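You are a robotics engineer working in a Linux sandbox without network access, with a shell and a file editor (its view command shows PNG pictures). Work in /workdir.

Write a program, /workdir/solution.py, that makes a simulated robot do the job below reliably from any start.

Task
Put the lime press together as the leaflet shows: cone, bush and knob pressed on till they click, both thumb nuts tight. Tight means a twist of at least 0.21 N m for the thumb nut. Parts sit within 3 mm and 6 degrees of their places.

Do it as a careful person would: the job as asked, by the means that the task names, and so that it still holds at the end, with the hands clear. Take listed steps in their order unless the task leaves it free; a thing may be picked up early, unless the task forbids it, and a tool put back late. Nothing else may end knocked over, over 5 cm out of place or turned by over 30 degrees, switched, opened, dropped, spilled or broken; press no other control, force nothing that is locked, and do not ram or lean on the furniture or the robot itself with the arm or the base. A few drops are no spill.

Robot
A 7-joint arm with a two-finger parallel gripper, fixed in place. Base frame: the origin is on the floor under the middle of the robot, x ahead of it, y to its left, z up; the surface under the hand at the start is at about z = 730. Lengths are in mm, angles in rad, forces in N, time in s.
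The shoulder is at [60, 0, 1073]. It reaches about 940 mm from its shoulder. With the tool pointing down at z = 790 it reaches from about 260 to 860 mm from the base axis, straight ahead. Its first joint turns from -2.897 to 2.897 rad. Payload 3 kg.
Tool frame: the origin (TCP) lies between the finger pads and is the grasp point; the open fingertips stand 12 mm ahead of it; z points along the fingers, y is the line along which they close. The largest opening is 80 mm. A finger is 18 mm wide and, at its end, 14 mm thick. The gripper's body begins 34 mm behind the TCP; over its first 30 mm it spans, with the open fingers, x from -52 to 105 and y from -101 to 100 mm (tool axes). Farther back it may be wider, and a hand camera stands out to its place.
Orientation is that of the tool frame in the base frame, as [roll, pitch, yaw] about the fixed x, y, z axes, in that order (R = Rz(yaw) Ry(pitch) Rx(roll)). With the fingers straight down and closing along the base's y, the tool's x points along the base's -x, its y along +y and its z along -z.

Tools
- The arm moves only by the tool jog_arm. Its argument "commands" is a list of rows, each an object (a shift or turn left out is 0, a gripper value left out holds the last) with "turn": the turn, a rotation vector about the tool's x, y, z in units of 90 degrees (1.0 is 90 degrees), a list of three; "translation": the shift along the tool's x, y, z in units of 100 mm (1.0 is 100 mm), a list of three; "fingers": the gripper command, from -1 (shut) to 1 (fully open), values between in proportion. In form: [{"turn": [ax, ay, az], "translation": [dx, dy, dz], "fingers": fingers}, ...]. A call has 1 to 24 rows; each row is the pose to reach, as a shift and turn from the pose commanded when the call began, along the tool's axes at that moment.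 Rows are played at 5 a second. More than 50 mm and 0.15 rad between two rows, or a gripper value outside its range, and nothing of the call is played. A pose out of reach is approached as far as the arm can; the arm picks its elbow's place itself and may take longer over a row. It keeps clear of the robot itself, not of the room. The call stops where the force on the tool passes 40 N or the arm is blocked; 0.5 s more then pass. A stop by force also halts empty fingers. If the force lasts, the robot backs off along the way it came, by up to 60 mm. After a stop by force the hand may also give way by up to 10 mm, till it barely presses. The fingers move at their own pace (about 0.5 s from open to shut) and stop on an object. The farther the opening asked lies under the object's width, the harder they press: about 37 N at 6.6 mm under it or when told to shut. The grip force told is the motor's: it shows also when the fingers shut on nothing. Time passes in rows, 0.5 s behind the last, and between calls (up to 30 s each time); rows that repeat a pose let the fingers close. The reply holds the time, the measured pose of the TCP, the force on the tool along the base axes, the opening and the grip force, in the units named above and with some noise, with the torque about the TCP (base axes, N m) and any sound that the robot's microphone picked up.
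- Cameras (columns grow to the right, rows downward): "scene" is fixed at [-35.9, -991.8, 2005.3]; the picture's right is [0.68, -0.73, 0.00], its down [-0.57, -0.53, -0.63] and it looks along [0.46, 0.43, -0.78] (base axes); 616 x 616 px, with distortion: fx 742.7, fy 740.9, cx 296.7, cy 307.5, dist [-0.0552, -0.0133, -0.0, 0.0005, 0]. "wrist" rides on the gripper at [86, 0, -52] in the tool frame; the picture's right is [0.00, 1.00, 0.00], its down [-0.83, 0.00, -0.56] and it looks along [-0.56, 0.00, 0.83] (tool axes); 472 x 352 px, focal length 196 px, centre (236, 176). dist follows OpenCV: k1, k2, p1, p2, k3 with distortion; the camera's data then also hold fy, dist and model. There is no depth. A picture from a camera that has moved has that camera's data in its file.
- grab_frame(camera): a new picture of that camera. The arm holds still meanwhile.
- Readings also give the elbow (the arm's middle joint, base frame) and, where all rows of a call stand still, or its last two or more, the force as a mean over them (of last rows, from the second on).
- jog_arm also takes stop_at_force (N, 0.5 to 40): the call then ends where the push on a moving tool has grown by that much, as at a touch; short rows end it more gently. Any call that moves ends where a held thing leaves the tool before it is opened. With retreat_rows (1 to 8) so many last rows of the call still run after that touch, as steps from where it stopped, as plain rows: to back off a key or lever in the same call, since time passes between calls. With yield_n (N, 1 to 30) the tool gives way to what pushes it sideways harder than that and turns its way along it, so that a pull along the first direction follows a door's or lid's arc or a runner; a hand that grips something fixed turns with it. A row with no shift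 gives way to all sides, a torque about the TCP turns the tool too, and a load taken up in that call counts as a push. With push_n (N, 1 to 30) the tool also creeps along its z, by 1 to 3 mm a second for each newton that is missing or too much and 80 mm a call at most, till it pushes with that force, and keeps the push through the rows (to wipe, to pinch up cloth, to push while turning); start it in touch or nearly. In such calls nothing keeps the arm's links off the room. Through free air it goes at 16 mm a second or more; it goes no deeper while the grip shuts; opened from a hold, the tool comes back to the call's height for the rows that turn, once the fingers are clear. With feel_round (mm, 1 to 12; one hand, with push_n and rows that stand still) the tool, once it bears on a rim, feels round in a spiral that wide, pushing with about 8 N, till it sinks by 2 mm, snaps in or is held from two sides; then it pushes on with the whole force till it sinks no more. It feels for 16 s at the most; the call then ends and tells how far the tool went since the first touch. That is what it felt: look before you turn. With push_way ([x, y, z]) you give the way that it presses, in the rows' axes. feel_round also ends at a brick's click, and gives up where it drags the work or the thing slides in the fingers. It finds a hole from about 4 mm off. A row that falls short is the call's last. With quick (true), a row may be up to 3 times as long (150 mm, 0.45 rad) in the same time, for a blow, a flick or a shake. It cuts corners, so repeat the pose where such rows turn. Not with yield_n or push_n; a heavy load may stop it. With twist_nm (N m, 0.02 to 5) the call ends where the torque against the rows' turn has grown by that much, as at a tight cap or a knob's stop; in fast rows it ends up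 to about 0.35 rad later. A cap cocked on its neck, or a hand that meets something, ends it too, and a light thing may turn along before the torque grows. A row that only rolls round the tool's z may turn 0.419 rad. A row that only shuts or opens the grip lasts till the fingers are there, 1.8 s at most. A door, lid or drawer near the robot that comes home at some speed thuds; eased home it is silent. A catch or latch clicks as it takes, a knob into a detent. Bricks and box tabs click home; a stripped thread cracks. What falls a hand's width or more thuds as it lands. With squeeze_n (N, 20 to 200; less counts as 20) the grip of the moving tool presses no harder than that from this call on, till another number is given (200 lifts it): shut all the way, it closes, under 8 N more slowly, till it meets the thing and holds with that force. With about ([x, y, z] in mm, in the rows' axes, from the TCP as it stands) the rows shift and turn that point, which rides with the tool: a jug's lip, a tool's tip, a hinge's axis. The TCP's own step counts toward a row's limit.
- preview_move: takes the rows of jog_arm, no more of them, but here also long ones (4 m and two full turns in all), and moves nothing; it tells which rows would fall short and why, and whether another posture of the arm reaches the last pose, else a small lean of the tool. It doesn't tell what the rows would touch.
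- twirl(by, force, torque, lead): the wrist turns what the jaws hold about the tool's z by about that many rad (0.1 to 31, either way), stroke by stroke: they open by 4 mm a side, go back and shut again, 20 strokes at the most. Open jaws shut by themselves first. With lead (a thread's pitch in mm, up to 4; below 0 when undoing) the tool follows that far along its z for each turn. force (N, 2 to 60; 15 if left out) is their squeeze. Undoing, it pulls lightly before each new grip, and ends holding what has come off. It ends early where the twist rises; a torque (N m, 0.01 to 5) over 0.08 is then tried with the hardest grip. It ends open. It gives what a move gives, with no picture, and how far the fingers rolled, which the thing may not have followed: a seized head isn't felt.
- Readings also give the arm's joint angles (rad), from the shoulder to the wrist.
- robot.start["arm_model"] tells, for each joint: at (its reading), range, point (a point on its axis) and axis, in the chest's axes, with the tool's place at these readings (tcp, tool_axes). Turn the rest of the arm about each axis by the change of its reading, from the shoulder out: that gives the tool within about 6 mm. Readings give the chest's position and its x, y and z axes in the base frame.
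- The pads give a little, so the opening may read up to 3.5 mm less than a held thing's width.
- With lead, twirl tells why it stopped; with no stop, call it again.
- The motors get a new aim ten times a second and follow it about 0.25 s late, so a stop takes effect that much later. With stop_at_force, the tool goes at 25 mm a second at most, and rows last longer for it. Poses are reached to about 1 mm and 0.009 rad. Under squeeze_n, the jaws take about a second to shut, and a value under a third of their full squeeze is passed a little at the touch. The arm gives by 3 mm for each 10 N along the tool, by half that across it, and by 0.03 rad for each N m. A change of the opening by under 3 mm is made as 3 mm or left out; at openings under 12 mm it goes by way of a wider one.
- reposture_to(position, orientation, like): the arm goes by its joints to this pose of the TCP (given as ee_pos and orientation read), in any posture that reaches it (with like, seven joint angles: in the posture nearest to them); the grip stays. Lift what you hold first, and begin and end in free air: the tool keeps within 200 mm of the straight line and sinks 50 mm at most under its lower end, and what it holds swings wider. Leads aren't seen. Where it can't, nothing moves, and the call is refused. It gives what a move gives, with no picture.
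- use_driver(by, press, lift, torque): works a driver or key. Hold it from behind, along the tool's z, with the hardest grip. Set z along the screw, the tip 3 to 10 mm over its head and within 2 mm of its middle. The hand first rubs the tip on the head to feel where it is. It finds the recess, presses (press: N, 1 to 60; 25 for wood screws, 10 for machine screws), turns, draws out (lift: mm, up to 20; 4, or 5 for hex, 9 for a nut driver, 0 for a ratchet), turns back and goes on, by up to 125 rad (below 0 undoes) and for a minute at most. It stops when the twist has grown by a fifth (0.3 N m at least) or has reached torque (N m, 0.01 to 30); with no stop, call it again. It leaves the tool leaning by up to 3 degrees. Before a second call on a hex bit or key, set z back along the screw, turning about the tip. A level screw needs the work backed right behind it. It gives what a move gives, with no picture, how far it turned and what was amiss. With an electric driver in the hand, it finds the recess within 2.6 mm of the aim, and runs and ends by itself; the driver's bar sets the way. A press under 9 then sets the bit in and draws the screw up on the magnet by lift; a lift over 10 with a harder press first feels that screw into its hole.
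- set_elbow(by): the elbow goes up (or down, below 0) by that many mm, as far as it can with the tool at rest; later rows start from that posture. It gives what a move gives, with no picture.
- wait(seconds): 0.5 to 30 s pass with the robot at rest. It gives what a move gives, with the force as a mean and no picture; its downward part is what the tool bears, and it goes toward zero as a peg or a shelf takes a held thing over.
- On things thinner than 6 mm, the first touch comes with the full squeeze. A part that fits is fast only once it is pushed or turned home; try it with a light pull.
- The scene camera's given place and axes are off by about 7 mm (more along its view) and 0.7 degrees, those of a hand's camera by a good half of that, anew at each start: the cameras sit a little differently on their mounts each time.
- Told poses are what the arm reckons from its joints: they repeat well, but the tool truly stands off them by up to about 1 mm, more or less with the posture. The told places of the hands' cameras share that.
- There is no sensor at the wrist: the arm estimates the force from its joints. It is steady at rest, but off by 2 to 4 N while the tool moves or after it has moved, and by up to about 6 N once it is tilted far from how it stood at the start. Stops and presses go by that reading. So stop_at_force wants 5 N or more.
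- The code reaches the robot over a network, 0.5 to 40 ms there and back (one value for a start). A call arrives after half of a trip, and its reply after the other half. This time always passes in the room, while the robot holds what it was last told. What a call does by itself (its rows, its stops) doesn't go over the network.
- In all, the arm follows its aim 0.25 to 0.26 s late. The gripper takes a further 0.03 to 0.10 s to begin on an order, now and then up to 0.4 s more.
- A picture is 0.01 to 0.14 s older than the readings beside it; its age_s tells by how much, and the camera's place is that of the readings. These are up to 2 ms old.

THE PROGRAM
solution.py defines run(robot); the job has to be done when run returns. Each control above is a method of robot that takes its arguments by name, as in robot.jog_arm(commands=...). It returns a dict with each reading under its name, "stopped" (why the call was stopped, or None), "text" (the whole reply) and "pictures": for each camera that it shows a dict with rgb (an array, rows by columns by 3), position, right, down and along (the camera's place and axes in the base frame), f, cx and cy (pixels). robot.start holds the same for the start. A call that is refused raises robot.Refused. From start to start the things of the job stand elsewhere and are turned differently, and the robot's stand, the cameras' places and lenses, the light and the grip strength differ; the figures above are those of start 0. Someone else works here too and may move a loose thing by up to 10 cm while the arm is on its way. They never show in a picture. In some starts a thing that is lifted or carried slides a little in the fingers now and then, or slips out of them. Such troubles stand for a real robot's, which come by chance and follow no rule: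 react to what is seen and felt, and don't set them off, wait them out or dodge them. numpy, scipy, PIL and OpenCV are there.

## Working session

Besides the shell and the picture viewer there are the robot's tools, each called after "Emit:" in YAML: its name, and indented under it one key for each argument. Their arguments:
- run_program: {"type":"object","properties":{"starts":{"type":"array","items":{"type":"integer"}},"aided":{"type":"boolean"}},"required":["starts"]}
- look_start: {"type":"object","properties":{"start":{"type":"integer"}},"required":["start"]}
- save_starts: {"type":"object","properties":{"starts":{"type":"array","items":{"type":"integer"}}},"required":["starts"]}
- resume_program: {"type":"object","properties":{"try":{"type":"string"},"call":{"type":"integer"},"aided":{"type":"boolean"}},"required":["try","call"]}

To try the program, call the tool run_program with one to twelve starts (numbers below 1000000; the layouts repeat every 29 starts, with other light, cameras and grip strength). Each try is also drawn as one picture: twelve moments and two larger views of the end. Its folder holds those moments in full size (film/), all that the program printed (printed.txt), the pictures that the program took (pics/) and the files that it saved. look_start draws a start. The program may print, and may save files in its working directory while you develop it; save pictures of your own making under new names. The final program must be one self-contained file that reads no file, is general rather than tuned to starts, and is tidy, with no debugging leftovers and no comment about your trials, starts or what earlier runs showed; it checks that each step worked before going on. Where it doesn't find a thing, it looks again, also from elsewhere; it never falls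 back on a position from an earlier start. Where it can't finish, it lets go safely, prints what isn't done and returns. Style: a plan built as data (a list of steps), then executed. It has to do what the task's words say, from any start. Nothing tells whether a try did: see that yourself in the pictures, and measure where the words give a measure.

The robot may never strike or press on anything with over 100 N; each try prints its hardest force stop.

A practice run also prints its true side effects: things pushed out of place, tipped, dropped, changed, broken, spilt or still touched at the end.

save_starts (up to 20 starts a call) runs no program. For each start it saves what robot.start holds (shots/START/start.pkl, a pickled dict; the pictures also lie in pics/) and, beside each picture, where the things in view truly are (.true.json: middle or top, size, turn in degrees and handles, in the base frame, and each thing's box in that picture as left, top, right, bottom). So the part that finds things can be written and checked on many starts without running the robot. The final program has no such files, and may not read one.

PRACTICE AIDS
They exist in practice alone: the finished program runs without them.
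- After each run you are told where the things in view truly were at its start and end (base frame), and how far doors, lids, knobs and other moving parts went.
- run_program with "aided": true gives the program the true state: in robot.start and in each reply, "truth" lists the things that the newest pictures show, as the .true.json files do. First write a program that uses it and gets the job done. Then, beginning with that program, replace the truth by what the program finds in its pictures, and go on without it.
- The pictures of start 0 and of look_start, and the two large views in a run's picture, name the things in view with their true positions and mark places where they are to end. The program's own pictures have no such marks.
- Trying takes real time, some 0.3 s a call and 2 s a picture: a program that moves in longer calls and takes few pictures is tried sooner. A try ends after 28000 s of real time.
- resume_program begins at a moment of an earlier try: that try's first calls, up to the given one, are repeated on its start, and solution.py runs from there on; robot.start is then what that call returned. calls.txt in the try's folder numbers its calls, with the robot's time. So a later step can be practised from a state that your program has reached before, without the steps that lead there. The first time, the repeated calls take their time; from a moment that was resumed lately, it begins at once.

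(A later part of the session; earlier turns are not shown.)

```bash
cd /workdir && cat dev/src/f_find.py dev/src/g_scout.py
```

```text
# ---------------------------------------------------------------- finding things in pictures

def likeliest(*options):
    return max(options, key=lambda option: option[0])


class Finder:
    """Works out from pictures where parts are and which way up."""

    AREA = (-370, 160), (-490, 470)
    SURE = 0.5

    def __init__(self, eye, bench):
        self.eye, self.bench = eye, bench

    def patches(self, part, pictures):
        """The likeliest spots for a painted part: where all pictures show its paint."""
        step = 6.0
        grid = apply(self.bench.site, lattice(*(np.arange(*span, step) for span in (*self.AREA, (-6, 220)))))
        total, count = np.zeros(grid.shape[:3]), np.full(grid.shape[:3], 0.7)
        masks = [other for other in self.bench.things(but=[part]) if other.shape.paint != "green" or not part.round]
        for picture in pictures:
            pixels = picture.project(grid).reshape(len(grid), -1, 2)
            hidden = picture.silhouette([*picture.blinds, *masks])
            clear = picture.inside(pixels) & (sample(hidden.astype(np.float32), pixels) < 0.5)
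            total += (clear * sample(picture.paints[part.shape.paint], pixels)).reshape(total.shape)
            count += clear.reshape(total.shape)
        width = 0.4 * part.shape.radius / step
        spot, around = (ndimage.gaussian_filter(total / count, (w, w, 0.7)) for w in (width, 3 * width))
        match = (spot - around) * np.linspace(1, 0.5, grid.shape[2])
        peaks = (match == ndimage.maximum_filter(match, (5, 5, 9))) & (match > 0.25 * match.max())
        return grid[peaks][np.argsort(-match[peaks])[:8]]

    def guesses(self, part, spot, tilt, resting, reach):
        """Poses of the part at a tilt and all spins: at the spot, or resting on the bench below it."""
        fineness = 24 / reach if resting and part.round else 0.5
        count = 1 if part.round and tilt % 180 == 0 else max(12, int(fineness * part.shape.radius))
        for spin in np.arange(count if part.round else count // 2) * 2 * PI / count:
            pose = frame(spot, spin * UP) @ frame(turn=(tilt * DEG, 0, 0)) @ frame(-part.shape.middle)
            lowest = apply(pose, part.shape.points)[:, 2].min()
            for level in self.bench.levels(spot, 45) if resting else [lowest]:
                yield shifted(pose, (level - lowest) * UP)

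    def locate(self, part, spots, pictures, tilts, resting, reach=24):
        """The pose near one of the spots, from one of the tilts, that suits the pictures best, and how well."""
        others = self.bench.things(but=[part])
        views = [(picture, picture.evidence(part.shape.paint, others)) for picture in pictures]
        across = np.arange(-reach, reach + 1, 3)
        shifts = lattice(across, across, [0] if resting else np.arange(-12, 13, 4)).reshape(-1, 3)
        flat = resting and tilts == part.ends
        solids = [self.bench.surrounds] + (others if part.shape.paint == "steel" else [])
        starts = []
        for spot, tilt in product(spots, tilts):
            chance = (1 if flat else 0.85) * (1 - tilt / 3600)
            for pose in self.guesses(part, spot, tilt, resting, reach):
                scores = self.eye.sweep(Body(part.shape, pose), shifts, views)
                body = Body(part.shape, shifted(pose, shifts[scores.argmax()]))
                if all(solid.distance(body.middle[None])[0] > 4 for solid in solids):
                    credit = chance * (0.7 if any(norm(body.middle - miss) < 40 for miss in part.misses) else 1)
                    starts.append((scores.max() * credit, body, credit))
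        best, tried = (0.0, None), []
        for _, start, chance in sorted(starts, key=lambda option: -option[0]):
            if len(tried) < 8 and sum(norm(start.middle - middle) < 40 for middle in tried) < max(2, 6 / len(spots)):
                tried.append(start.middle)
                up, spin = np.abs(start.pose[2, :3]).round(), 0 if part.round else 0.15
                spread = (*(5 - 3 * up), *(spin * up)) if flat else (5, 5, 5, 0.3, 0.3, spin)
                pose = self.eye.fit(start, spread, pictures, others, (6, 4, 3, 2, 1.5))
                body = Body(part.shape, pose)
                shown = ramp(sum(picture.shows(body, others) for picture in pictures), 0.2, 0.9)
                likeness = chance * shown * self.support(body, others) * self.eye.likeness(body, pictures, others)
                best = likeliest(best, (likeness, pose))
        return best

    def examine(self, part, spots, pictures):
        """The part's pose near one of the spots, whichever way it is turned, and how well it suits the pictures."""
        best = self.locate(part, spots, pictures, part.ends, resting=True)
        if best[0] > self.SURE:
            spots = [apply(best[1], part.shape.middle)]
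        elif part.round:
            best = likeliest(best, self.locate(part, spots, pictures, (part.lies,), resting=True))
        elif best[1] is not None:
            spots = [*spots, *(apply(best[1], part.shape.middle + (span, 0, 0)) for span in part.spans[1:])]
        tilts = (*part.ends, 20, 45, part.lies, 135) if part.round else part.ends
        return likeliest(best, self.locate(part, spots, pictures, tilts, resting=False))

    def search(self, part, pictures):
        """The part's pose anywhere on the bench, and how well it suits the pictures."""
        if part.shape.paint != "steel":
            return self.examine(part, self.patches(part, pictures), pictures)
        tiles = apply(self.bench.site, lattice(*(np.arange(*span, 90) + 45 for span in self.AREA), [0])).reshape(-1, 3)
        best = self.locate(part, tiles, pictures, part.ends, resting=True, reach=45)
        if best[0] < self.SURE:
            perches = apply(self.bench.stand.pose, [50 * UP, 140 * UP, (0, -POST_Y, 190), (0, POST_Y, 190)])
            best = likeliest(best, self.locate(part, perches, pictures, (0, 20, 40), resting=False, reach=33))
        if best[0] < self.SURE:
            best = likeliest(best, self.locate(part, tiles, pictures, (part.lies,), resting=True, reach=45))
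        return best

    def settle(self, part, pictures):
        """The part's pose, made level if it is as good as standing on the bench."""
        axis = part.pose[:3, 2]
        level = frame(turn=np.cross(axis, UP) * np.sign(axis[2]))[:3, :3]
        pose = frame(part.middle)
        pose[:3, :3] = level @ part.pose[:3, :3]
        pose = pose @ frame(-part.shape.middle)
        above = min((part.middle[2] - part.shape.middle[2] - z for z in self.bench.levels(part.middle)), key=abs)
        if abs(axis[2]) < np.cos(5 * DEG) or abs(above) > 3.5:
            return part.pose
        start, spread = Body(part.shape, shifted(pose, -above * UP)), (3, 3, 0, 0, 0, 0 if part.round else 0.03)
        return self.eye.fit(start, spread, pictures, self.bench.things(but=[part]))

    def support(self, body, others):
        """1 for a body that rests on something, less for one that floats or is sunk in the bench."""
        points = apply(body.pose, body.shape.points)
        above = min(self.bench.ground.distance(points).min(), self.bench.surrounds.distance(points).min() + 4)
        gap = min([above] + [max(other.distance(points).min() - 5, 0) for other in others])
        return 0.5 + 0.5 * np.exp(-0.5 * (gap / 3) ** 2)

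    def recheck(self, part, pictures):
        """The part's pose if it has shifted a little at most, and how well that suits the pictures."""
        others = self.bench.things(but=[part])
        tilted = 0.1 < tilt_of(part.pose) < PI - 0.1
        spread = (1, 1, 1, 0, 0, 0) if tilted else (3, 3, 0, 0, 0, 0 if part.round else 0.03)
        pose = self.eye.fit(part, spread, pictures, others, (6, 3, 2, 1.5))
        return self.eye.likeness(Body(part.shape, pose), pictures, others), pose

    def stand(self, pictures):
        """The stand's pose, facing away from the robot, and how well it suits the pictures."""
        grid = lattice(*[np.arange(-1100, 1100, 10)] * 2, [self.bench.top])[:, :, 0]
        views, green = [(picture, picture.paints["green"]) for picture in pictures], np.zeros(grid.shape[:2])
        for picture, evidence in views:
            pixels = picture.project(grid + 14 * UP)
            green += sample(evidence, pixels) * picture.inside(pixels)
        green = ndimage.gaussian_filter(green, 4)
        peaks = (green == ndimage.maximum_filter(green, 11)) & (green > 0.15)
        shifts = lattice(*[np.arange(-60, 61, 4)] * 2, [0]).reshape(-1, 3)
        starts = []
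        for spot, turn in product(grid[peaks][np.argsort(-green[peaks])[:3]], np.arange(-12, 12) * PI / 24):
            body = Body(STAND, frame(spot, (heading(spot) + turn) * UP))
            scores = self.eye.sweep(body, shifts, views)
            starts.append((scores.max(), shifted(body.pose, shifts[scores.argmax()])))
        best = (0.0, None)
        for _, pose in sorted(starts, key=lambda option: -option[0])[:5]:
            load = [Body(part.shape, pose @ inv(self.bench.stand.pose) @ part.pose) for part in self.bench.press[1:]]
            pose = self.eye.fit(Body(STAND, pose), (8, 8, 0, 0, 0, 0.1), pictures, load, (6, 3, 2, 1.5))
            best = likeliest(best, (self.eye.likeness(Body(STAND, pose), pictures, load), pose))
        return best


# ---------------------------------------------------------------- looking about

class Scout:
    """Takes the hand camera to where it can see, and keeps the model of the bench true."""

    FOUND, FOUND_AGAIN = 0.3, 0.2

    def __init__(self, mover):
        self.mover, self.arm, self.bench = mover, mover.arm, mover.bench
        self.eye = Eye(self.arm)
        self.finder = Finder(self.eye, self.bench)
        self.surveys = 0

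    def look_from(self, *poses):
        """Pictures from those of the tool poses that can be reached."""
        pictures = []
        for pose in poses:
            approach = self.mover.choose([pose], 0, self.arm.gap, least=10)
            if approach:
                self.mover.travel(approach)
                pictures.append(self.eye.snap())
        return pictures

    def look_at(self, body, count=2):
        """Close pictures of a body from different sides."""
        distance, points = 170 + 1.2 * body.shape.radius, apply(body.pose, body.shape.points[::7])
        blinds = self.mover.obstacles(but=[body])
        goals, costs, yaws = [], [], []
        for yaw, lean, scale in product(np.arange(12) * PI / 6, (0, 15 * DEG), (1, 1.3, 1.7)):
            camera = hand_frame((0, 0, 0), yaw, lean) @ self.eye.mount
            spot = body.middle - scale * distance * camera[:3, 2]
            hidden = np.mean(np.min([blind.entry(spot, points - spot) for blind in blinds], axis=0) < 1)
            goals.append(hand_frame(spot - camera[:3, 3], yaw, lean))
            costs.append(scale + lean + 3 * hidden)
            yaws.append(yaw)
        pictures = []
        for _ in range(count):
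            approach = self.mover.choose(goals, costs, self.arm.gap, least=16)
            if approach is None:
                raise Trouble("there is no place to look from")
            self.mover.travel(approach)
            pictures.append(self.eye.snap())
            costs = costs + 2 * np.exp(-(wrap(np.array(yaws) - heading(-approach.goal[:3, 0])) / 0.9) ** 2)
        return pictures

    def find_bench(self):
        """Finds the stand from high up, and with it the bench that it stands on."""
        scene, shoulder = self.arm.robot.start["pictures"]["scene"], self.mover.linkage.shoulder
        eye, along = np.array(scene["position"]), np.array(scene["along"])
        ahead = heading(eye + along * (BOARD_TOP - eye[2]) / along[2] - shoulder)
        self.mover.slide(shifted(self.arm.aim, (1100 - self.arm.aim[2, 3]) * UP))
        for radius, turn in product((380, 470), (0, 0.5, -0.5, 1.0, -1.0)):
            pose = frame(shoulder, (ahead + turn) * UP) @ hand_frame((radius, 0, 100), 0)
            self.mover.perch = self.mover.choose([pose], 0, self.arm.gap)
            pictures = self.look_from(pose)
            likeness, pose = self.finder.stand(pictures)
            note('bench', round(likeness, 2))
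            if likeness > 0.22:
                self.bench.set_site(pose)
                return pictures
        raise Trouble("the stand can't be found")

    def survey(self):
        """Pictures of the whole bench, from other places each time."""
        back, side, yaw = ((-170, 260, 0), (-110, 200, 0.5), (-230, 230, -0.5))[self.surveys % 3]
        self.surveys += 1
        self.mover.travel(self.mover.perch)
        if not self.mover.load:
            self.arm.set_gap(80)
        return self.look_from(*(self.bench.site @ hand_frame((back, y, 350), yaw * np.sign(y - 1), -12 * DEG)
                                for y in (-side, 0, side)))

    def begin(self):
        """Finds the stand, calibrates the camera on it, and finds the parts."""
        wide = self.find_bench() + self.survey()
        site = self.bench.site
        wide += self.look_from(*(site @ hand_frame((0, 0, 290), yaw) for yaw in np.arange(-1, 3) * PI / 2))
        near = self.look_from(*(site @ hand_frame((0, side * POST_Y, 205), yaw)
                                for side, yaw in ((1, PI / 2), (1, 0), (-1, 0), (-1, -PI / 2))))
        self.bench.set_site(self.eye.calibrate(self.bench.stand, wide + near))
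        self.find_lost(wide)

    def find_lost(self, pictures):
        """Looks in the pictures for every loose part whose place isn't known."""
        lost = [part for part in self.bench.parts if part.pose is None]
        for part in sorted(lost, key=lambda part: (part.shape.paint in ("steel", "dark"), -part.shape.radius)):
            likeness, pose = self.finder.search(part, pictures)
            note('find', part.name, round(likeness, 2), part if pose is None else Body(part.shape, pose))
            part.pose = pose if likeness > self.FOUND else None

    def review(self, pictures, but):
        """Finds anew the loose parts that should be in the last picture but aren't."""
        picture = pictures[-1]
        for part in self.bench.things(but=[but, *self.bench.press]):
            if picture.shows(part, self.bench.things(but=[part])) > 0.8:
                likeness, _ = self.finder.recheck(part, [picture])
                note('review', part.name, round(likeness, 2)) if likeness < 0.35 else None
                if likeness < 0.12:
                    part.pose = None

    def inspect(self, part):
        """Finds out from close by just how a loose part lies."""
        for turn in range(7):
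            if part.pose is None:
                self.find_lost(self.survey() if turn % 3 else self.look_at(self.bench.stand, 3))
                continue
            aimed, pictures = part.middle, self.look_at(part)
            again = part.shape.paint != "steel" and any(norm(miss - aimed) < 20 for miss in part.misses)
            part.misses = tuple(miss for miss in part.misses if norm(miss - aimed) > 60)
            likeness, pose = self.finder.examine(part, [aimed], pictures)
            note('inspect', part.name, round(likeness, 2), part if pose is None else Body(part.shape, pose))
            part.pose = pose if likeness > (self.FOUND_AGAIN if again else self.FOUND) else None
            part.misses = (*part.misses, aimed) if part.pose is None else ()
            self.review(pictures, but=part)
            if any(other.pose is None for other in self.bench.parts):
                self.find_lost(pictures)
            if part.pose is not None and norm(part.middle - aimed) < 25:
                part.pose = self.finder.settle(part, pictures)
                return
        raise Trouble(f"the {part.name} can't be found")

    def track_press(self, pictures, focus=(0, 0, 0)):
        """Measures where the stand is now, most truly at a point of its frame."""
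        stand = self.bench.stand
        others = self.bench.things(but=[stand, self.mover.load])
        rough = Body(STAND, self.eye.fit(stand, (6, 6, 0, 0, 0, 0.06), pictures, others, reaches=(12, 8, 4, 2.5)))
        fits = [Body(STAND, self.eye.fit(start, (0.8, 0.8, 0.5, 0.002, 0.002, 0.01), pictures, others, (2, 1.5, 1.5)))
                for start in (stand, rough)]
        scores = [self.eye.likeness(body, pictures, others) for body in fits]
        if max(scores) < 0.2:
            raise Trouble("the stand isn't where it was")
        best = fits[scores[1] > 1.15 * scores[0]].pose
        point = apply(best, focus)
        pose = frame((*point[:2], self.bench.top + focus[2]), heading(best[:3, 0]) * UP) @ frame(np.negative(focus))
        note('track', np.round(scores, 2), (inv(stand.pose) @ pose)[:2, 3], round(heading((inv(stand.pose) @ pose)[:3, 0]) / DEG, 2), 'rough', (inv(stand.pose) @ rough.pose)[:2, 3], pose[:2, 3]) if max(scores) < 0.35 or norm((pose - stand.pose)[:2, 3]) > 1.2 else None
        self.bench.move_press(pose)

    def take_stock(self):
        """Looks over the whole bench and finds whatever isn't where it was."""
        pictures, stand = self.survey(), self.bench.stand
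        likeness, pose = self.finder.stand(pictures)
        before = self.eye.likeness(stand, pictures, self.bench.press[1:])
        note('stock', round(before, 2), round(likeness, 2), None if pose is None else (inv(stand.pose) @ pose)[:2, 3])
        if likeness > max(0.22, 1.3 * before):
            self.bench.move_press(pose)
        for part in self.bench.things(but=[self.mover.load, *self.bench.press]):
            if self.finder.recheck(part, pictures)[0] < 0.15:
                part.pose = None
        self.find_lost(pictures)
```

```bash
cd /workdir && cp solution.py dev/final_086.py; ls runs | grep -c "start30[0-9][0-9]"; ls shots | grep -c "^30[0-9][0-9]$"
```

```text
0
0
```

Emit:
run_program:
  starts: [3000,3001,3002,3003,3004,3005,3006,3007,3008,3009,3010,3011]

```text
start 3000: the program ran to its end; ended at 912 s after 423 calls; force stops 0; side effects: none; picture: runs/086_start3000/film.png
truly, at the start (base frame, mm): steel juice cup middle [698.0, 226.0, 772.0], turned 148.0 degrees; pip sieve middle [488.0, 30.0, 754.0], turned -144.0 degrees; plunger middle [682.0, 360.0, 804.0], turned 157.0 degrees; cross bar middle [723.0, -197.0, 748.0], turned -32.0 degrees; ribbed cone middle [615.0, 254.0, 760.0], turned -25.0 degrees; guide bush middle [544.0, -124.0, 752.0], turned 105.0 degrees; thumb nut middle [620.0, 119.0, 750.0], turned -54.0 degrees; thumb nut middle [704.0, -348.0, 750.0], turned -168.0 degrees; push knob middle [567.0, -315.0, 757.0], turned -115.0 degrees
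truly, at the end (base frame, mm): steel juice cup middle [683.0, -1.0, 786.0], turned 163.0 degrees; pip sieve middle [682.0, -1.0, 820.0], turned -144.0 degrees; plunger middle [683.0, -1.0, 884.0], turned 128.0 degrees; cross bar middle [683.0, -1.0, 898.0], turned -90.0 degrees; guide bush middle [683.0, -1.0, 905.0], turned -164.0 degrees; thumb nut middle [682.0, -68.0, 912.0], turned -103.0 degrees; thumb nut middle [682.0, 68.0, 912.0], turned 177.0 degrees; push knob middle [683.0, -1.0, 952.0], turned -85.0 degrees
The lime press is put together.

start 3001: the program ran to its end; ended at 970 s after 480 calls; force stops 0; side effects: none; picture: runs/086_start3001/film.png
truly, at the start (base frame, mm): steel juice cup middle [471.0, 593.0, 772.0], turned 30.0 degrees; pip sieve middle [366.0, 447.0, 754.0], turned -128.0 degrees; plunger middle [501.0, 679.0, 804.0], turned 25.0 degrees; cross bar middle [795.0, 264.0, 748.0], turned 178.0 degrees; guide bush middle [728.0, 117.0, 752.0], turned 101.0 degrees; thumb nut middle [565.0, 336.0, 750.0], turned -24.0 degrees; thumb nut middle [679.0, 440.0, 750.0], turned 113.0 degrees; push knob middle [595.0, 191.0, 757.0], turned -13.0 degrees
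truly, at the end (base frame, mm): steel juice cup middle [554.0, 481.0, 786.0], turned 45.0 degrees; pip sieve middle [554.0, 481.0, 820.0], turned -172.0 degrees; plunger middle [554.0, 482.0, 884.0], turned 9.0 degrees; cross bar middle [554.0, 482.0, 898.0], turned 135.0 degrees; guide bush middle [554.0, 482.0, 905.0], turned 99.0 degrees; thumb nut middle [505.0, 530.0, 912.0], turned -40.0 degrees; thumb nut middle [601.0, 434.0, 912.0], turned 145.0 degrees; push knob middle [554.0, 482.0, 952.0], turned 17.0 degrees
Trouble: the bush isn't where it was
The lime press is put together.

start 3002: the program ran to its end; ended at 931 s after 433 calls; force stops 0; side effects: none; picture: runs/086_start3002/film.png
truly, at the start (base frame, mm): steel juice cup middle [785.0, 207.0, 772.0], turned 74.0 degrees; pip sieve middle [622.0, 152.0, 754.0], turned -15.0 degrees; plunger middle [710.0, 254.0, 804.0], turned 5.0 degrees; cross bar middle [774.0, -261.0, 748.0], turned 61.0 degrees; ribbed cone middle [554.0, 25.0, 760.0], turned -3.0 degrees; guide bush middle [584.0, -109.0, 752.0], turned -88.0 degrees; thumb nut middle [471.0, 153.0, 743.0], turned 103.0 degrees; thumb nut middle [675.0, -206.0, 750.0], turned 64.0 degrees; push knob middle [527.0, -362.0, 757.0], turned 124.0 degrees; press stand middle [682.0, 0.0, 829.0], turned -90.0 degrees; white board middle [662.0, 0.0, 742.0], turned -90.0 degrees
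truly, at the end (base frame, mm): steel juice cup middle [681.0, 0.0, 786.0], turned 14.0 degrees; pip sieve middle [681.0, 0.0, 820.0], turned -60.0 degrees; plunger middle [682.0, 0.0, 884.0], turned -10.0 degrees; cross bar middle [682.0, 0.0, 898.0], turned 90.0 degrees; guide bush middle [682.0, 0.0, 905.0], turned -58.0 degrees; thumb nut middle [682.0, 67.0, 912.0], turned -130.0 degrees; thumb nut middle [681.0, -69.0, 912.0], turned -5.0 degrees; push knob middle [682.0, 0.0, 952.0], turned 171.0 degrees
Trouble: the thumb nut slipped out of the fingers
The lime press is put together.

start 3003: the program ran to its end; ended at 2792 s after 735 calls; force stops 0; side effects: none; picture: runs/086_start3003/film.png
truly, at the start (base frame, mm): steel juice cup middle [514.0, 660.0, 772.0], turned 32.0 degrees; pip sieve middle [256.0, 588.0, 754.0], turned 106.0 degrees; plunger middle [329.0, 790.0, 804.0], turned 150.0 degrees; cross bar middle [743.0, 415.0, 748.0], turned -44.0 degrees; ribbed cone middle [385.0, 454.0, 760.0], turned -52.0 degrees; guide bush middle [698.0, 122.0, 752.0], turned -88.0 degrees; thumb nut middle [628.0, 156.0, 750.0], turned -29.0 degrees; thumb nut middle [698.0, 347.0, 750.0], turned 140.0 degrees; push knob middle [716.0, 185.0, 757.0], turned -137.0 degrees
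truly, at the end (base frame, mm): steel juice cup middle [510.0, 643.0, 772.0], turned 24.0 degrees; pip sieve middle [256.0, 588.0, 754.0], turned 106.0 degrees; plunger middle [329.0, 790.0, 804.0], turned 150.0 degrees; cross bar middle [743.0, 415.0, 748.0], turned -44.0 degrees; ribbed cone middle [385.0, 454.0, 760.0], turned -52.0 degrees; guide bush middle [698.0, 122.0, 752.0], turned -88.0 degrees; thumb nut middle [628.0, 156.0, 750.0], turned -29.0 degrees; thumb nut middle [698.0, 347.0, 750.0], turned 140.0 degrees; push knob middle [716.0, 185.0, 757.0], turned -137.0 degrees
Trouble: the cup slipped out of the fingers
Trouble: the cup can't be found
Trouble: the cup can't be found
Trouble: the cup can't be found
Trouble: the cup can't be found
Trouble: the cup can't be found
Trouble: the cup can't be found
Trouble: the cup can't be found
Trouble: the cup can't be found
Trouble: the cup can't be found
Not done: place the cup
Not done: place the sieve
Not done: place the cone
Not done: press the cone
Not done: place the plunger
Not done: place the cross bar
Not done: place the bush
Not done: press the bush
Not done: place the thumb nut
Not done: tighten the thumb nut
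Not done: place the thumb nut
Not done: tighten the thumb nut
Not done: place the knob
Not done: press the knob

start 3004: the program ran to its end; ended at 873 s after 406 calls; force stops 0; side effects: none; picture: runs/086_start3004/film.png
truly, at the start (base frame, mm): steel juice cup middle [676.0, 165.0, 772.0], turned -167.0 degrees; pip sieve middle [528.0, 115.0, 754.0], turned 107.0 degrees; plunger middle [806.0, 58.0, 804.0], turned 105.0 degrees; cross bar middle [714.0, -244.0, 748.0], turned -87.0 degrees; ribbed cone middle [530.0, 25.0, 760.0], turned 99.0 degrees; guide bush middle [533.0, -322.0, 752.0], turned -153.0 degrees; thumb nut middle [595.0, -129.0, 750.0], turned 25.0 degrees; thumb nut middle [682.0, -396.0, 750.0], turned 13.0 degrees; push knob middle [554.0, -440.0, 757.0], turned -172.0 degrees
truly, at the end (base frame, mm): steel juice cup middle [682.0, -50.0, 786.0], turned -168.0 degrees; pip sieve middle [681.0, -51.0, 820.0], turned 107.0 degrees; plunger middle [682.0, -50.0, 884.0], turned 121.0 degrees; cross bar middle [682.0, -50.0, 898.0], turned -90.0 degrees; guide bush middle [682.0, -50.0, 905.0], turned -123.0 degrees; thumb nut middle [681.0, -118.0, 912.0], turned -6.0 degrees; thumb nut middle [681.0, 18.0, 912.0], turned -2.0 degrees; push knob middle [682.0, -50.0, 952.0], turned -127.0 degrees
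The lime press is put together.

start 3005: the program ran to its end; ended at 843 s after 390 calls; force stops 0; side effects: none; picture: runs/086_start3005/film.png
truly, at the start (base frame, mm): steel juice cup middle [363.0, 668.0, 772.0], turned -128.0 degrees; pip sieve middle [324.0, 480.0, 754.0], turned 108.0 degrees; plunger middle [287.0, 767.0, 804.0], turned -72.0 degrees; cross bar middle [782.0, 386.0, 748.0], turned -46.0 degrees; ribbed cone middle [259.0, 629.0, 760.0], turned -58.0 degrees; guide bush middle [609.0, 211.0, 752.0], turned -135.0 degrees; thumb nut middle [545.0, 285.0, 750.0], turned -78.0 degrees; thumb nut middle [618.0, 365.0, 750.0], turned -51.0 degrees; push knob middle [675.0, 184.0, 757.0], turned -121.0 degrees
truly, at the end (base frame, mm): steel juice cup middle [481.0, 554.0, 786.0], turned -112.0 degrees; pip sieve middle [480.0, 553.0, 820.0], turned -160.0 degrees; plunger middle [482.0, 553.0, 884.0], turned -88.0 degrees; cross bar middle [481.0, 553.0, 898.0], turned -45.0 degrees; guide bush middle [481.0, 553.0, 905.0], turned 180.0 degrees; thumb nut middle [434.0, 601.0, 912.0], turned -72.0 degrees; thumb nut middle [530.0, 505.0, 912.0], turned -29.0 degrees; push knob middle [482.0, 553.0, 952.0], turned -92.0 degrees
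The lime press is put together.

start 3006: the program ran to its end; ended at 984 s after 458 calls; force stops 0; side effects: none; picture: runs/086_start3006/film.png
truly, at the start (base frame, mm): steel juice cup middle [757.0, 336.0, 772.0], turned -40.0 degrees; pip sieve middle [546.0, -152.0, 754.0], turned -67.0 degrees; plunger middle [729.0, 132.0, 804.0], turned -134.0 degrees; cross bar middle [661.0, -292.0, 748.0], turned 60.0 degrees; ribbed cone middle [539.0, 111.0, 760.0], turned 55.0 degrees; guide bush middle [542.0, 8.0, 752.0], turned -26.0 degrees; thumb nut middle [470.0, -37.0, 742.0], turned 116.0 degrees; thumb nut middle [806.0, -362.0, 750.0], turned 170.0 degrees; push knob middle [623.0, -458.0, 757.0], turned -96.0 degrees; press stand middle [682.0, -50.0, 829.0], turned -90.0 degrees; white board middle [662.0, -50.0, 742.0], turned -90.0 degrees
truly, at the end (base frame, mm): steel juice cup middle [681.0, -51.0, 786.0], turned -101.0 degrees; pip sieve middle [681.0, -51.0, 820.0], turned -69.0 degrees; plunger middle [681.0, -51.0, 884.0], turned -146.0 degrees; cross bar middle [681.0, -51.0, 898.0], turned 89.0 degrees; guide bush middle [681.0, -51.0, 905.0], turned -27.0 degrees; thumb nut middle [680.0, -118.0, 912.0], turned 56.0 degrees; thumb nut middle [682.0, 18.0, 912.0], turned 172.0 degrees; push knob middle [681.0, -51.0, 952.0], turned -128.0 degrees
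Trouble: the sieve slipped out of the fingers
The lime press is put together.

start 3007: the program ran to its end; ended at 1012 s after 451 calls; force stops 0; side effects: none; picture: runs/086_start3007/film.png
truly, at the start (base frame, mm): steel juice cup middle [403.0, 796.0, 772.0], turned 173.0 degrees; pip sieve middle [534.0, 385.0, 754.0], turned -110.0 degrees; plunger middle [462.0, 693.0, 804.0], turned -30.0 degrees; cross bar middle [843.0, 362.0, 748.0], turned -45.0 degrees; ribbed cone middle [302.0, 668.0, 760.0], turned 49.0 degrees; guide bush middle [797.0, 250.0, 752.0], turned 13.0 degrees; thumb nut middle [819.0, 184.0, 750.0], turned -20.0 degrees; thumb nut middle [771.0, 310.0, 750.0], turned 143.0 degrees; push knob middle [680.0, 227.0, 757.0], turned -125.0 degrees; press stand middle [623.0, 483.0, 829.0], turned -45.0 degrees; white board middle [609.0, 468.0, 742.0], turned -45.0 degrees
truly, at the end (base frame, mm): steel juice cup middle [623.0, 482.0, 786.0], turned 128.0 degrees; pip sieve middle [623.0, 482.0, 820.0], turned -156.0 degrees; plunger middle [624.0, 482.0, 884.0], turned -45.0 degrees; cross bar middle [623.0, 481.0, 898.0], turned -45.0 degrees; guide bush middle [623.0, 481.0, 905.0], turned -61.0 degrees; thumb nut middle [671.0, 434.0, 912.0], turned -37.0 degrees; thumb nut middle [576.0, 530.0, 912.0], turned 113.0 degrees; push knob middle [624.0, 482.0, 952.0], turned -110.0 degrees
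The lime press is put together.

start 3008: the program ran to its end; ended at 841 s after 394 calls; force stops 0; side effects: none; picture: runs/086_start3008/film.png
truly, at the start (base frame, mm): steel juice cup middle [654.0, 349.0, 772.0], turned -90.0 degrees; pip sieve middle [568.0, 345.0, 754.0], turned 67.0 degrees; plunger middle [659.0, 183.0, 804.0], turned -7.0 degrees; cross bar middle [703.0, -349.0, 748.0], turned -173.0 degrees; ribbed cone middle [518.0, 40.0, 760.0], turned -136.0 degrees; guide bush middle [633.0, -184.0, 752.0], turned 163.0 degrees; thumb nut middle [522.0, -266.0, 750.0], turned -37.0 degrees; thumb nut middle [786.0, -256.0, 750.0], turned 102.0 degrees; push knob middle [590.0, -86.0, 757.0], turned 113.0 degrees
truly, at the end (base frame, mm): steel juice cup middle [682.0, 50.0, 786.0], turned -76.0 degrees; pip sieve middle [681.0, 50.0, 820.0], turned 111.0 degrees; plunger middle [682.0, 50.0, 884.0], turned -23.0 degrees; cross bar middle [682.0, 50.0, 898.0], turned -91.0 degrees; guide bush middle [682.0, 50.0, 905.0], turned -167.0 degrees; thumb nut middle [682.0, 118.0, 912.0], turned -3.0 degrees; thumb nut middle [681.0, -18.0, 912.0], turned 84.0 degrees; push knob middle [682.0, 50.0, 952.0], turned 126.0 degrees
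The lime press is put together.

start 3009: the program ran to its end; ended at 955 s after 467 calls; force stops 0; side effects: none; picture: runs/086_start3009/film.png
truly, at the start (base frame, mm): steel juice cup middle [761.0, 116.0, 772.0], turned -172.0 degrees; pip sieve middle [553.0, 34.0, 754.0], turned 97.0 degrees; plunger middle [769.0, 286.0, 804.0], turned -109.0 degrees; cross bar middle [716.0, -396.0, 748.0], turned 156.0 degrees; ribbed cone middle [573.0, 194.0, 760.0], turned -77.0 degrees; guide bush middle [624.0, -243.0, 752.0], turned -113.0 degrees; thumb nut middle [566.0, -48.0, 750.0], turned 41.0 degrees; thumb nut middle [801.0, -225.0, 750.0], turned -169.0 degrees; push knob middle [546.0, -311.0, 757.0], turned 1.0 degrees
truly, at the end (base frame, mm): steel juice cup middle [682.0, -50.0, 786.0], turned 143.0 degrees; pip sieve middle [682.0, -50.0, 820.0], turned 46.0 degrees; plunger middle [683.0, -50.0, 884.0], turned -140.0 degrees; cross bar middle [683.0, -51.0, 898.0], turned 90.0 degrees; guide bush middle [683.0, -51.0, 905.0], turned -82.0 degrees; thumb nut middle [682.0, -118.0, 912.0], turned 3.0 degrees; thumb nut middle [682.0, 18.0, 912.0], turned -135.0 degrees; push knob middle [683.0, -50.0, 952.0], turned 31.0 degrees
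Trouble: the sieve isn't where it was
The lime press is put together.

start 3010: the program ran to its end; ended at 974 s after 470 calls; force stops 0; side effects: none; picture: runs/086_start3010/film.png
truly, at the start (base frame, mm): steel juice cup middle [363.0, 826.0, 772.0], turned -128.0 degrees; pip sieve middle [271.0, 639.0, 754.0], turned -79.0 degrees; plunger middle [336.0, 712.0, 804.0], turned -24.0 degrees; cross bar middle [684.0, 352.0, 748.0], turned -177.0 degrees; ribbed cone middle [399.0, 454.0, 760.0], turned -42.0 degrees; guide bush middle [642.0, 188.0, 752.0], turned 10.0 degrees; thumb nut middle [433.0, 359.0, 750.0], turned -68.0 degrees; thumb nut middle [754.0, 263.0, 750.0], turned -52.0 degrees; push knob middle [411.0, 225.0, 745.0], turned 112.0 degrees; press stand middle [553.0, 482.0, 829.0], turned -45.0 degrees; white board middle [539.0, 468.0, 742.0], turned -45.0 degrees
truly, at the end (base frame, mm): steel juice cup middle [554.0, 482.0, 786.0], turned -159.0 degrees; pip sieve middle [553.0, 482.0, 820.0], turned -80.0 degrees; plunger middle [554.0, 483.0, 884.0], turned -54.0 degrees; cross bar middle [554.0, 482.0, 898.0], turned 134.0 degrees; guide bush middle [554.0, 482.0, 905.0], turned -65.0 degrees; thumb nut middle [601.0, 434.0, 912.0], turned -107.0 degrees; thumb nut middle [505.0, 531.0, 912.0], turned -52.0 degrees; push knob middle [554.0, 483.0, 952.0], turned -148.0 degrees
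The lime press is put together.

start 3011: the program ran to its end; ended at 884 s after 404 calls; force stops 0; side effects: none; picture: runs/086_start3011/film.png
truly, at the start (base frame, mm): steel juice cup middle [798.0, 125.0, 772.0], turned -46.0 degrees; pip sieve middle [532.0, 146.0, 754.0], turned 127.0 degrees; plunger middle [683.0, 313.0, 804.0], turned -26.0 degrees; cross bar middle [657.0, -202.0, 748.0], turned 180.0 degrees; ribbed cone middle [554.0, 305.0, 760.0], turned 169.0 degrees; guide bush middle [550.0, -315.0, 752.0], turned -176.0 degrees; thumb nut middle [569.0, -463.0, 750.0], turned -179.0 degrees; thumb nut middle [680.0, -316.0, 750.0], turned 52.0 degrees; push knob middle [556.0, -404.0, 757.0], turned -10.0 degrees; press stand middle [682.0, -50.0, 829.0], turned -90.0 degrees; white board middle [662.0, -50.0, 742.0], turned -90.0 degrees
truly, at the end (base frame, mm): steel juice cup middle [682.0, -50.0, 786.0], turned -91.0 degrees; pip sieve middle [683.0, -50.0, 820.0], turned 82.0 degrees; plunger middle [683.0, -51.0, 884.0], turned -56.0 degrees; cross bar middle [682.0, -51.0, 898.0], turned 90.0 degrees; guide bush middle [682.0, -51.0, 905.0], turned -132.0 degrees; thumb nut middle [682.0, 18.0, 912.0], turned -162.0 degrees; thumb nut middle [681.0, -118.0, 912.0], turned 75.0 degrees; push knob middle [683.0, -51.0, 952.0], turned 19.0 degrees
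The lime press is put together.
```

```bash
cd /workdir; ls runs/086_start3003 runs/086_start3003/pics | head -60; sed -n 25,70p runs/086_start3003/calls.txt; cat dev/lib.py; cat /tmp/t62.py
```

```text
runs/086_start3003:
calls.txt
film
film.png
pics
printed.txt
solution.py

runs/086_start3003/pics:
000_scene.json
000_scene.png
000_wrist.json
000_wrist.png
003_wrist.json
003_wrist.png
008_wrist.json
008_wrist.png
010_wrist.json
010_wrist.png
013_wrist.json
013_wrist.png
016_wrist.json
016_wrist.png
019_wrist.json
019_wrist.png
021_wrist.json
021_wrist.png
024_wrist.json
024_wrist.png
026_wrist.json
026_wrist.png
029_wrist.json
029_wrist.png
031_wrist.json
031_wrist.png
034_wrist.json
034_wrist.png
037_wrist.json
037_wrist.png
039_wrist.json
039_wrist.png
043_wrist.json
043_wrist.png
049_wrist.json
049_wrist.png
057_wrist.json
057_wrist.png
059_wrist.json
059_wrist.png
062_wrist.json
062_wrist.png
066_wrist.json
066_wrist.png
071_wrist.json
071_wrist.png
073_wrist.json
073_wrist.png
075_wrist.json
075_wrist.png
078_wrist.json
25 30.8 s reposture_to
26 30.8 s grab_frame
27 34.5 s reposture_to
28 34.6 s grab_frame
29 66.6 s reposture_to
30 66.6 s grab_frame
31 69.0 s reposture_to
32 69.0 s grab_frame
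33 72.2 s jog_arm
34 74.2 s reposture_to
35 74.2 s grab_frame
36 75.0 s jog_arm
37 78.7 s jog_arm
38 80.2 s jog_arm
39 82.3 s jog_arm
40 82.3 s grab_frame
41 84.4 s reposture_to
42 86.5 s jog_arm
43 89.8 s reposture_to
44 90.9 s jog_arm
45 93.1 s reposture_to
46 93.2 s grab_frame
47 94.5 s reposture_to
48 94.6 s grab_frame
49 96.3 s reposture_to
50 96.3 s grab_frame
51 123.0 s reposture_to
52 124.4 s reposture_to
53 124.5 s grab_frame
54 125.5 s jog_arm
55 127.6 s reposture_to
56 129.7 s reposture_to
57 129.7 s grab_frame
58 131.5 s reposture_to
59 131.5 s grab_frame
60 135.5 s reposture_to
61 135.5 s grab_frame
62 138.5 s reposture_to
63 138.5 s grab_frame
64 165.2 s reposture_to
65 166.6 s reposture_to
66 167.9 s reposture_to
67 168.6 s jog_arm
68 170.0 s reposture_to
69 171.3 s reposture_to
70 171.3 s grab_frame
import glob, sys, time, pickle
sys.path.insert(0,'/workdir')
for _f in sorted(glob.glob('/workdir/dev/src/*.py')): exec(compile(open(_f).read(),_f,'exec'))
from rec import load, br, sheet, label
np.set_printoptions(precision=2,suppress=True,linewidth=170)
SH={'steel juice cup':CUP,'pip sieve':SIEVE,'ribbed cone':CONE,'plunger':PLUNGER,'cross bar':BAR,'guide bush':BUSH,'thumb nut':NUT,'push knob':KNOB}
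class FakeRobot:
    def __init__(s,start): s.start=start
def replay(d,keep=None):
    L=load(d); arm=Arm(FakeRobot(L[0][2])); eye=Eye(arm); P=[]; gap=80
    for i,(n,kw,e,tag) in enumerate(L):
        gap=e.get('finger_gap',gap)
        if n=='grab_frame' and 'wrist' in e['pictures'] and (keep is None or tag in keep):
            p=Picture(e['pictures']['wrist'],eye,gap); p.tag=tag; p.i=i; p.truth=e.get('truth'); p.gap=gap; P.append(p)
    return L,eye,P
def draw(p,bodies,others=(),scale=2,size=None,at=None):
    im=np.clip(p.colour[:,:,::-1]*215,0,255).astype(np.uint8); im=cv2.resize(im,None,fx=scale,fy=scale,interpolation=cv2.INTER_CUBIC)
    for b in bodies:
        for q in (p.outline(b,[o for o in others if o is not b],spacing=3).pixels+0.5)*scale-0.5: cv2.circle(im,tuple((q*8).round().astype(int)),6,(255,0,255),-1,cv2.LINE_AA,3)
    if size: im=cv2.getRectSubPix(im,(size,size),tuple(map(float,np.clip(p.project(bodies[0].middle if at is None else at),0,p.size)*scale)))
    return im
STANDS={0:(682,-100,0),1:(588.4,446.9,45),3:(588.4,446.9,45),5:(517.7,517.6,45),7:(682,-50,0),9:(682,-150,0),15:(682,0,0),19:(682,-50,0),20:(623.7,482.2,45),23:(553,482.2,45),25:(732,-50,0),27:(411.6,-553,-45)}
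def calib(s,tags=('first','survey','cal'),z=.01,keep=None):
    L,eye,P=replay(f'runs/017_start{s}',keep); x,y,a=STANDS[s]; s0=frame((x,y,742),a*DEG*UP)
    site=eye.fit(Body(STAND,s0),(10,10,0,0,0,.05),[p for p in P if p.tag in tags],[],reaches=(12,8,5,3,2,1.5,1.5),calibrate=True)
    return eye,P,site
def truths(P):
    d={}
    for p in P:
        for t in p.truth or []: d[(t['name'],tuple(t['centre']))]=t
    return list(d.values())
from scipy.spatial import cKDTree
def dimfit(build,dims,items,rounds=4,reach=2,verbose=True):
    """build(**dims)->Shape; dims name->(value,sd); items: (pictures, pose, others, placer, spread)"""
    names=list(dims); x0=np.array([dims[k][0] for k in names],float); sd=np.array([dims[k][1] for k in names],float); x=x0.copy(); poses=[it[1] for it in items]
    for r in range(rounds):
        mk=lambda x:build(**dict(zip(names,x))); sh=mk(x); shs=[mk(x+0.3*e) for e in np.eye(len(x))]; H=np.diag(1/sd**2); g=(x-x0)/sd**2; allm=[]
        for k,(pics,_,others,placer,spread) in enumerate(items):
            eye=pics[0].eye; poses[k]=T=eye.fit(Body(sh,poses[k]),spread,pics,others,reaches=(4,reach,1.5) if r==0 else (1.5,)); Js=[];ms=[];ws=[];Ps=[]
            for p in pics:
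                o=p.outline(Body(sh,T),others)
                if len(o.points)<5: continue
                e,q=p.find_edges(o,reach); m=((o.pixels-e)*o.normals).sum(1)-eye.bleed*(o.paints!='hole'); J=[]
                for s2 in shs:
                    o2=p.outline(Body(s2,T),None,spacing=0.7); d,i=cKDTree(np.c_[o2.pixels,3*o2.normals]).query(np.c_[o.pixels,3*o.normals]); J.append(np.where(d<2,((o2.pixels[i]-o.pixels)*o.normals).sum(1)/0.3,0))
                Pj=[((p.project(apply(T@frame(0.01*s[:3],0.01*s[3:]),o.points))-o.pixels)*o.normals).sum(1)/0.01 for s in np.diag(np.array(spread)+1e-6)]
                Js.append(np.transpose(J+Pj)); ms.append(m); ws.append(3*q/(1+(m/0.5)**2)); allm+=list(m[q>.5])
            if not Js: continue
            J=np.vstack(Js); m=np.concatenate(ms); w=np.concatenate(ws); n=len(x); A=J.T*w@J; b=J.T@(w*m); Ai=inv(A[n:,n:]+np.eye(len(spread)))
            H+=A[:n,:n]-A[:n,n:]@Ai@A[n:,:n]; g+=b[:n]-A[:n,n:]@Ai@b[n:]
        x=x-np.linalg.solve(H,g)
    if verbose: print({k:round(float(v),2) for k,v in zip(names,x)},'mad',round(float(np.median(np.abs(allm))),3))
    return mk(x),poses

def cached(s,keep=None):
    L,eye,P=replay(f'runs/017_start{s}',keep); eye.mount,eye.bleed,site,T=pickle.load(open('/workdir/dev/cal017.pkl','rb'))[s]
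    return eye,P,site,T
def tbody(t): return Body(SH[t['name']],frame(np.array(t['centre'])-SH[t['name']].middle,t['yaw']*DEG*UP))
def kit():
    return {'push knob':[Part(KNOB,None,'KNOB',38,20,22)],'pip sieve':[Part(SIEVE,None,'SIEVE',58,16,22)],'cross bar':[Part(BAR,None,'BAR',32,8,16.5,round=False)],'ribbed cone':[Part(CONE,None,'CONE',36,12,19)],'guide bush':[Part(BUSH,None,'BUSH',28,15.5,23)],
      'steel juice cup':[Part(CUP,None,'CUP',58,40,50)],'plunger':[Part(PLUNGER,None,'PLUNGER',10,100,108)],'thumb nut':[Part(NUT,None,'NUT',30,11,15),Part(NUT,None,'NUT',30,11,15)]}
def session(d):
    """replay a full run and recalibrate"""
    L=load(d); arm=Arm(FakeRobot(L[0][2])); eye=Eye(arm); gaps={}; gap=80
    for i,(n,kw,e,tag) in enumerate(L): gap=e.get('finger_gap',gap); gaps[i]=gap
    def pic(i):
        p=Picture(L[i][2]['pictures']['wrist'],eye,gaps[i]); p.truth=L[i][2].get('truth'); p.i=i; return p
    idx=[i for i,l in enumerate(L) if l[0]=='grab_frame']; P=[pic(i) for i in idx[:12]]
    bench=Bench([]); l,pose=Finder(eye,bench).stand(P[:1])
    site=eye.calibrate(Body(STAND,pose),P)
    return L,eye,pic,site
def note(*a): pass
import json
def layout(s):
    """offline world of a layout from its truth"""
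    start=pickle.load(open(f'/workdir/shots/{s}/start.pkl','rb')); T={}
    for f in glob.glob(f'/workdir/shots/{s}/pics/*.true.json'):
        d=json.load(open(f))
        for t in (d if isinstance(d,list) else d.get('things') or list(d.values())[0]): T[(t['name'],tuple(t['centre']))]=t
    return start,list(T.values())
STANDS.update({4:(588.4,446.9,45),6:(682,-50,0)})
def world(s):
    st,T=layout(s); x=[t for t in T if t['name']=='press stand']
    if x: x,y,a=*x[0]['centre'][:2],x[0]['yaw']+90
    elif s in STANDS: x,y,a=STANDS[s]
    else: return None
    bench=Bench([Part(pose=None,**e) for e in KIT]); bench.set_site(frame((x,y,742),a*DEG*UP)); mover=Mover(Arm(FakeRobot(st)),bench)
    for t in T:
        if t['name'] in SH:
            p=next(p for p in bench.parts if p.shape is SH[t['name']] and p.pose is None)
            p.pose=frame(t['centre'],t['yaw']*DEG*UP)@frame(turn=(t['tilt']*DEG,0,0))@frame(-p.shape.middle)
    return Fitter(Hands(Scout(mover)))
STANDS.update({8:(588.4,446.9,45)})
def quick(d):
    """session with cached calibration"""
    L=load(d); arm=Arm(FakeRobot(L[0][2])); eye=Eye(arm); gaps={}; gap=80
    for i,(n,kw,e,tag) in enumerate(L): gap=e.get('finger_gap',gap); gaps[i]=gap
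    def pic(i):
        p=Picture(L[i][2]['pictures']['wrist'],eye,gaps[i]); p.truth=L[i][2].get('truth'); p.i=i; p.gap=gaps[i]; return p
    eye.mount,eye.bleed,site=pickle.load(open('/tmp/cal.pkl','rb'))[d]
    return L,eye,pic,site,[i for i,l in enumerate(L) if l[0]=='grab_frame']
import re
def picks(name,runs=None,limit=14):
    """(eye, inspect pictures, hover picture, held picture, body) of straight picks of a part"""
    out=[]; shape=next(e['shape'] for e in KIT if e['name']==name)
    for d in runs or pickle.load(open('/tmp/cal.pkl','rb')):
        N=open(d+'/notes.txt').read().split('\n'); Q=None
        for k,l in enumerate(N):
            m=re.match(r'\[(\d+)\] inspect '+name+r' \S+ \[(.*?)\] t0 ',l)
            if not m or k+2>=len(N) or not re.match(r'\[\d+\] hover .* lean 0',N[k+1]) or '] gap' not in N[k+2]: continue
            Q=Q or quick(d); L,eye,pic,site,idx=Q; j=idx.index(int(m[1])); c=np.array(m[2].split(),float)
            if abs(c[2]-742-shape.middle[2])>3: continue
            P=[pic(i) for i in idx[j-1:j+3]]; yaw=heading(P[2].hand[:3,0])
            out.append((eye,P[:2],P[2],P[3],Body(shape,frame((*c[:2],742),yaw*UP))))
            if len(out)>=limit: return out
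    return out
exec(open('/workdir/dev/lib.py').read())
def ses(d,src,step):
    L=load(d); s=[s for s in pickle.load(open(f'/workdir/runs/{src}/states.pkl','rb')).values() if s['step']==step][0]
    st=dict(L[0][2]); st['pictures']=st['pictures'] if 'wrist' in st['pictures'] else L[1][2]['pictures']; arm=Arm(FakeRobot(st)); bench=Bench([Part(pose=None,**e) for e in KIT]); mover=Mover(arm,bench); scout=Scout(mover); f=Fitter(Hands(scout)); seats=[x for _,x in PLAN]
    bench.set_site(s['site']); bench.stand.pose=s['stand']; mover.perch=Approach(**s['perch']); scout.eye.mount,scout.eye.told_mount,scout.eye.bleed=s['eye']
    for p,(pose,k,fast) in zip(bench.parts,s['parts']): p.pose,p.seat,p.fast=pose,None if k is None else seats[k],fast
    gaps={}; gap=80
    for i,(n,kw,e,tag) in enumerate(L): gap=e.get('finger_gap',gap); gaps[i]=gap
    def pic(i):
        p=Picture(L[i][2]['pictures']['wrist'],scout.eye,gaps[i]); p.truth=L[i][2].get('truth'); p.i=i; return p
    return f,L,pic,[i for i,l in enumerate(L) if l[0]=='grab_frame']
if __name__=='__main__':
    f,L,pic,idx=ses('runs/051_start1025','049_start1025',4); print(idx[:14])
    P=[pic(i) for i in idx[1:12]]; print([t for t in P[3].truth if t['name']=='plunger'])
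    ims=[label(draw(p,[],scale=3,size=320,at=np.array([808,-78,760.])),str(p.i)) if 0 else draw(p,[],scale=3,size=320,at=np.array([808,-78,760.])) for p in P[:8]]
    cv2.imwrite('/workdir/v/a.png',np.vstack([np.hstack(ims[:4]),np.hstack(ims[4:8])]))
```

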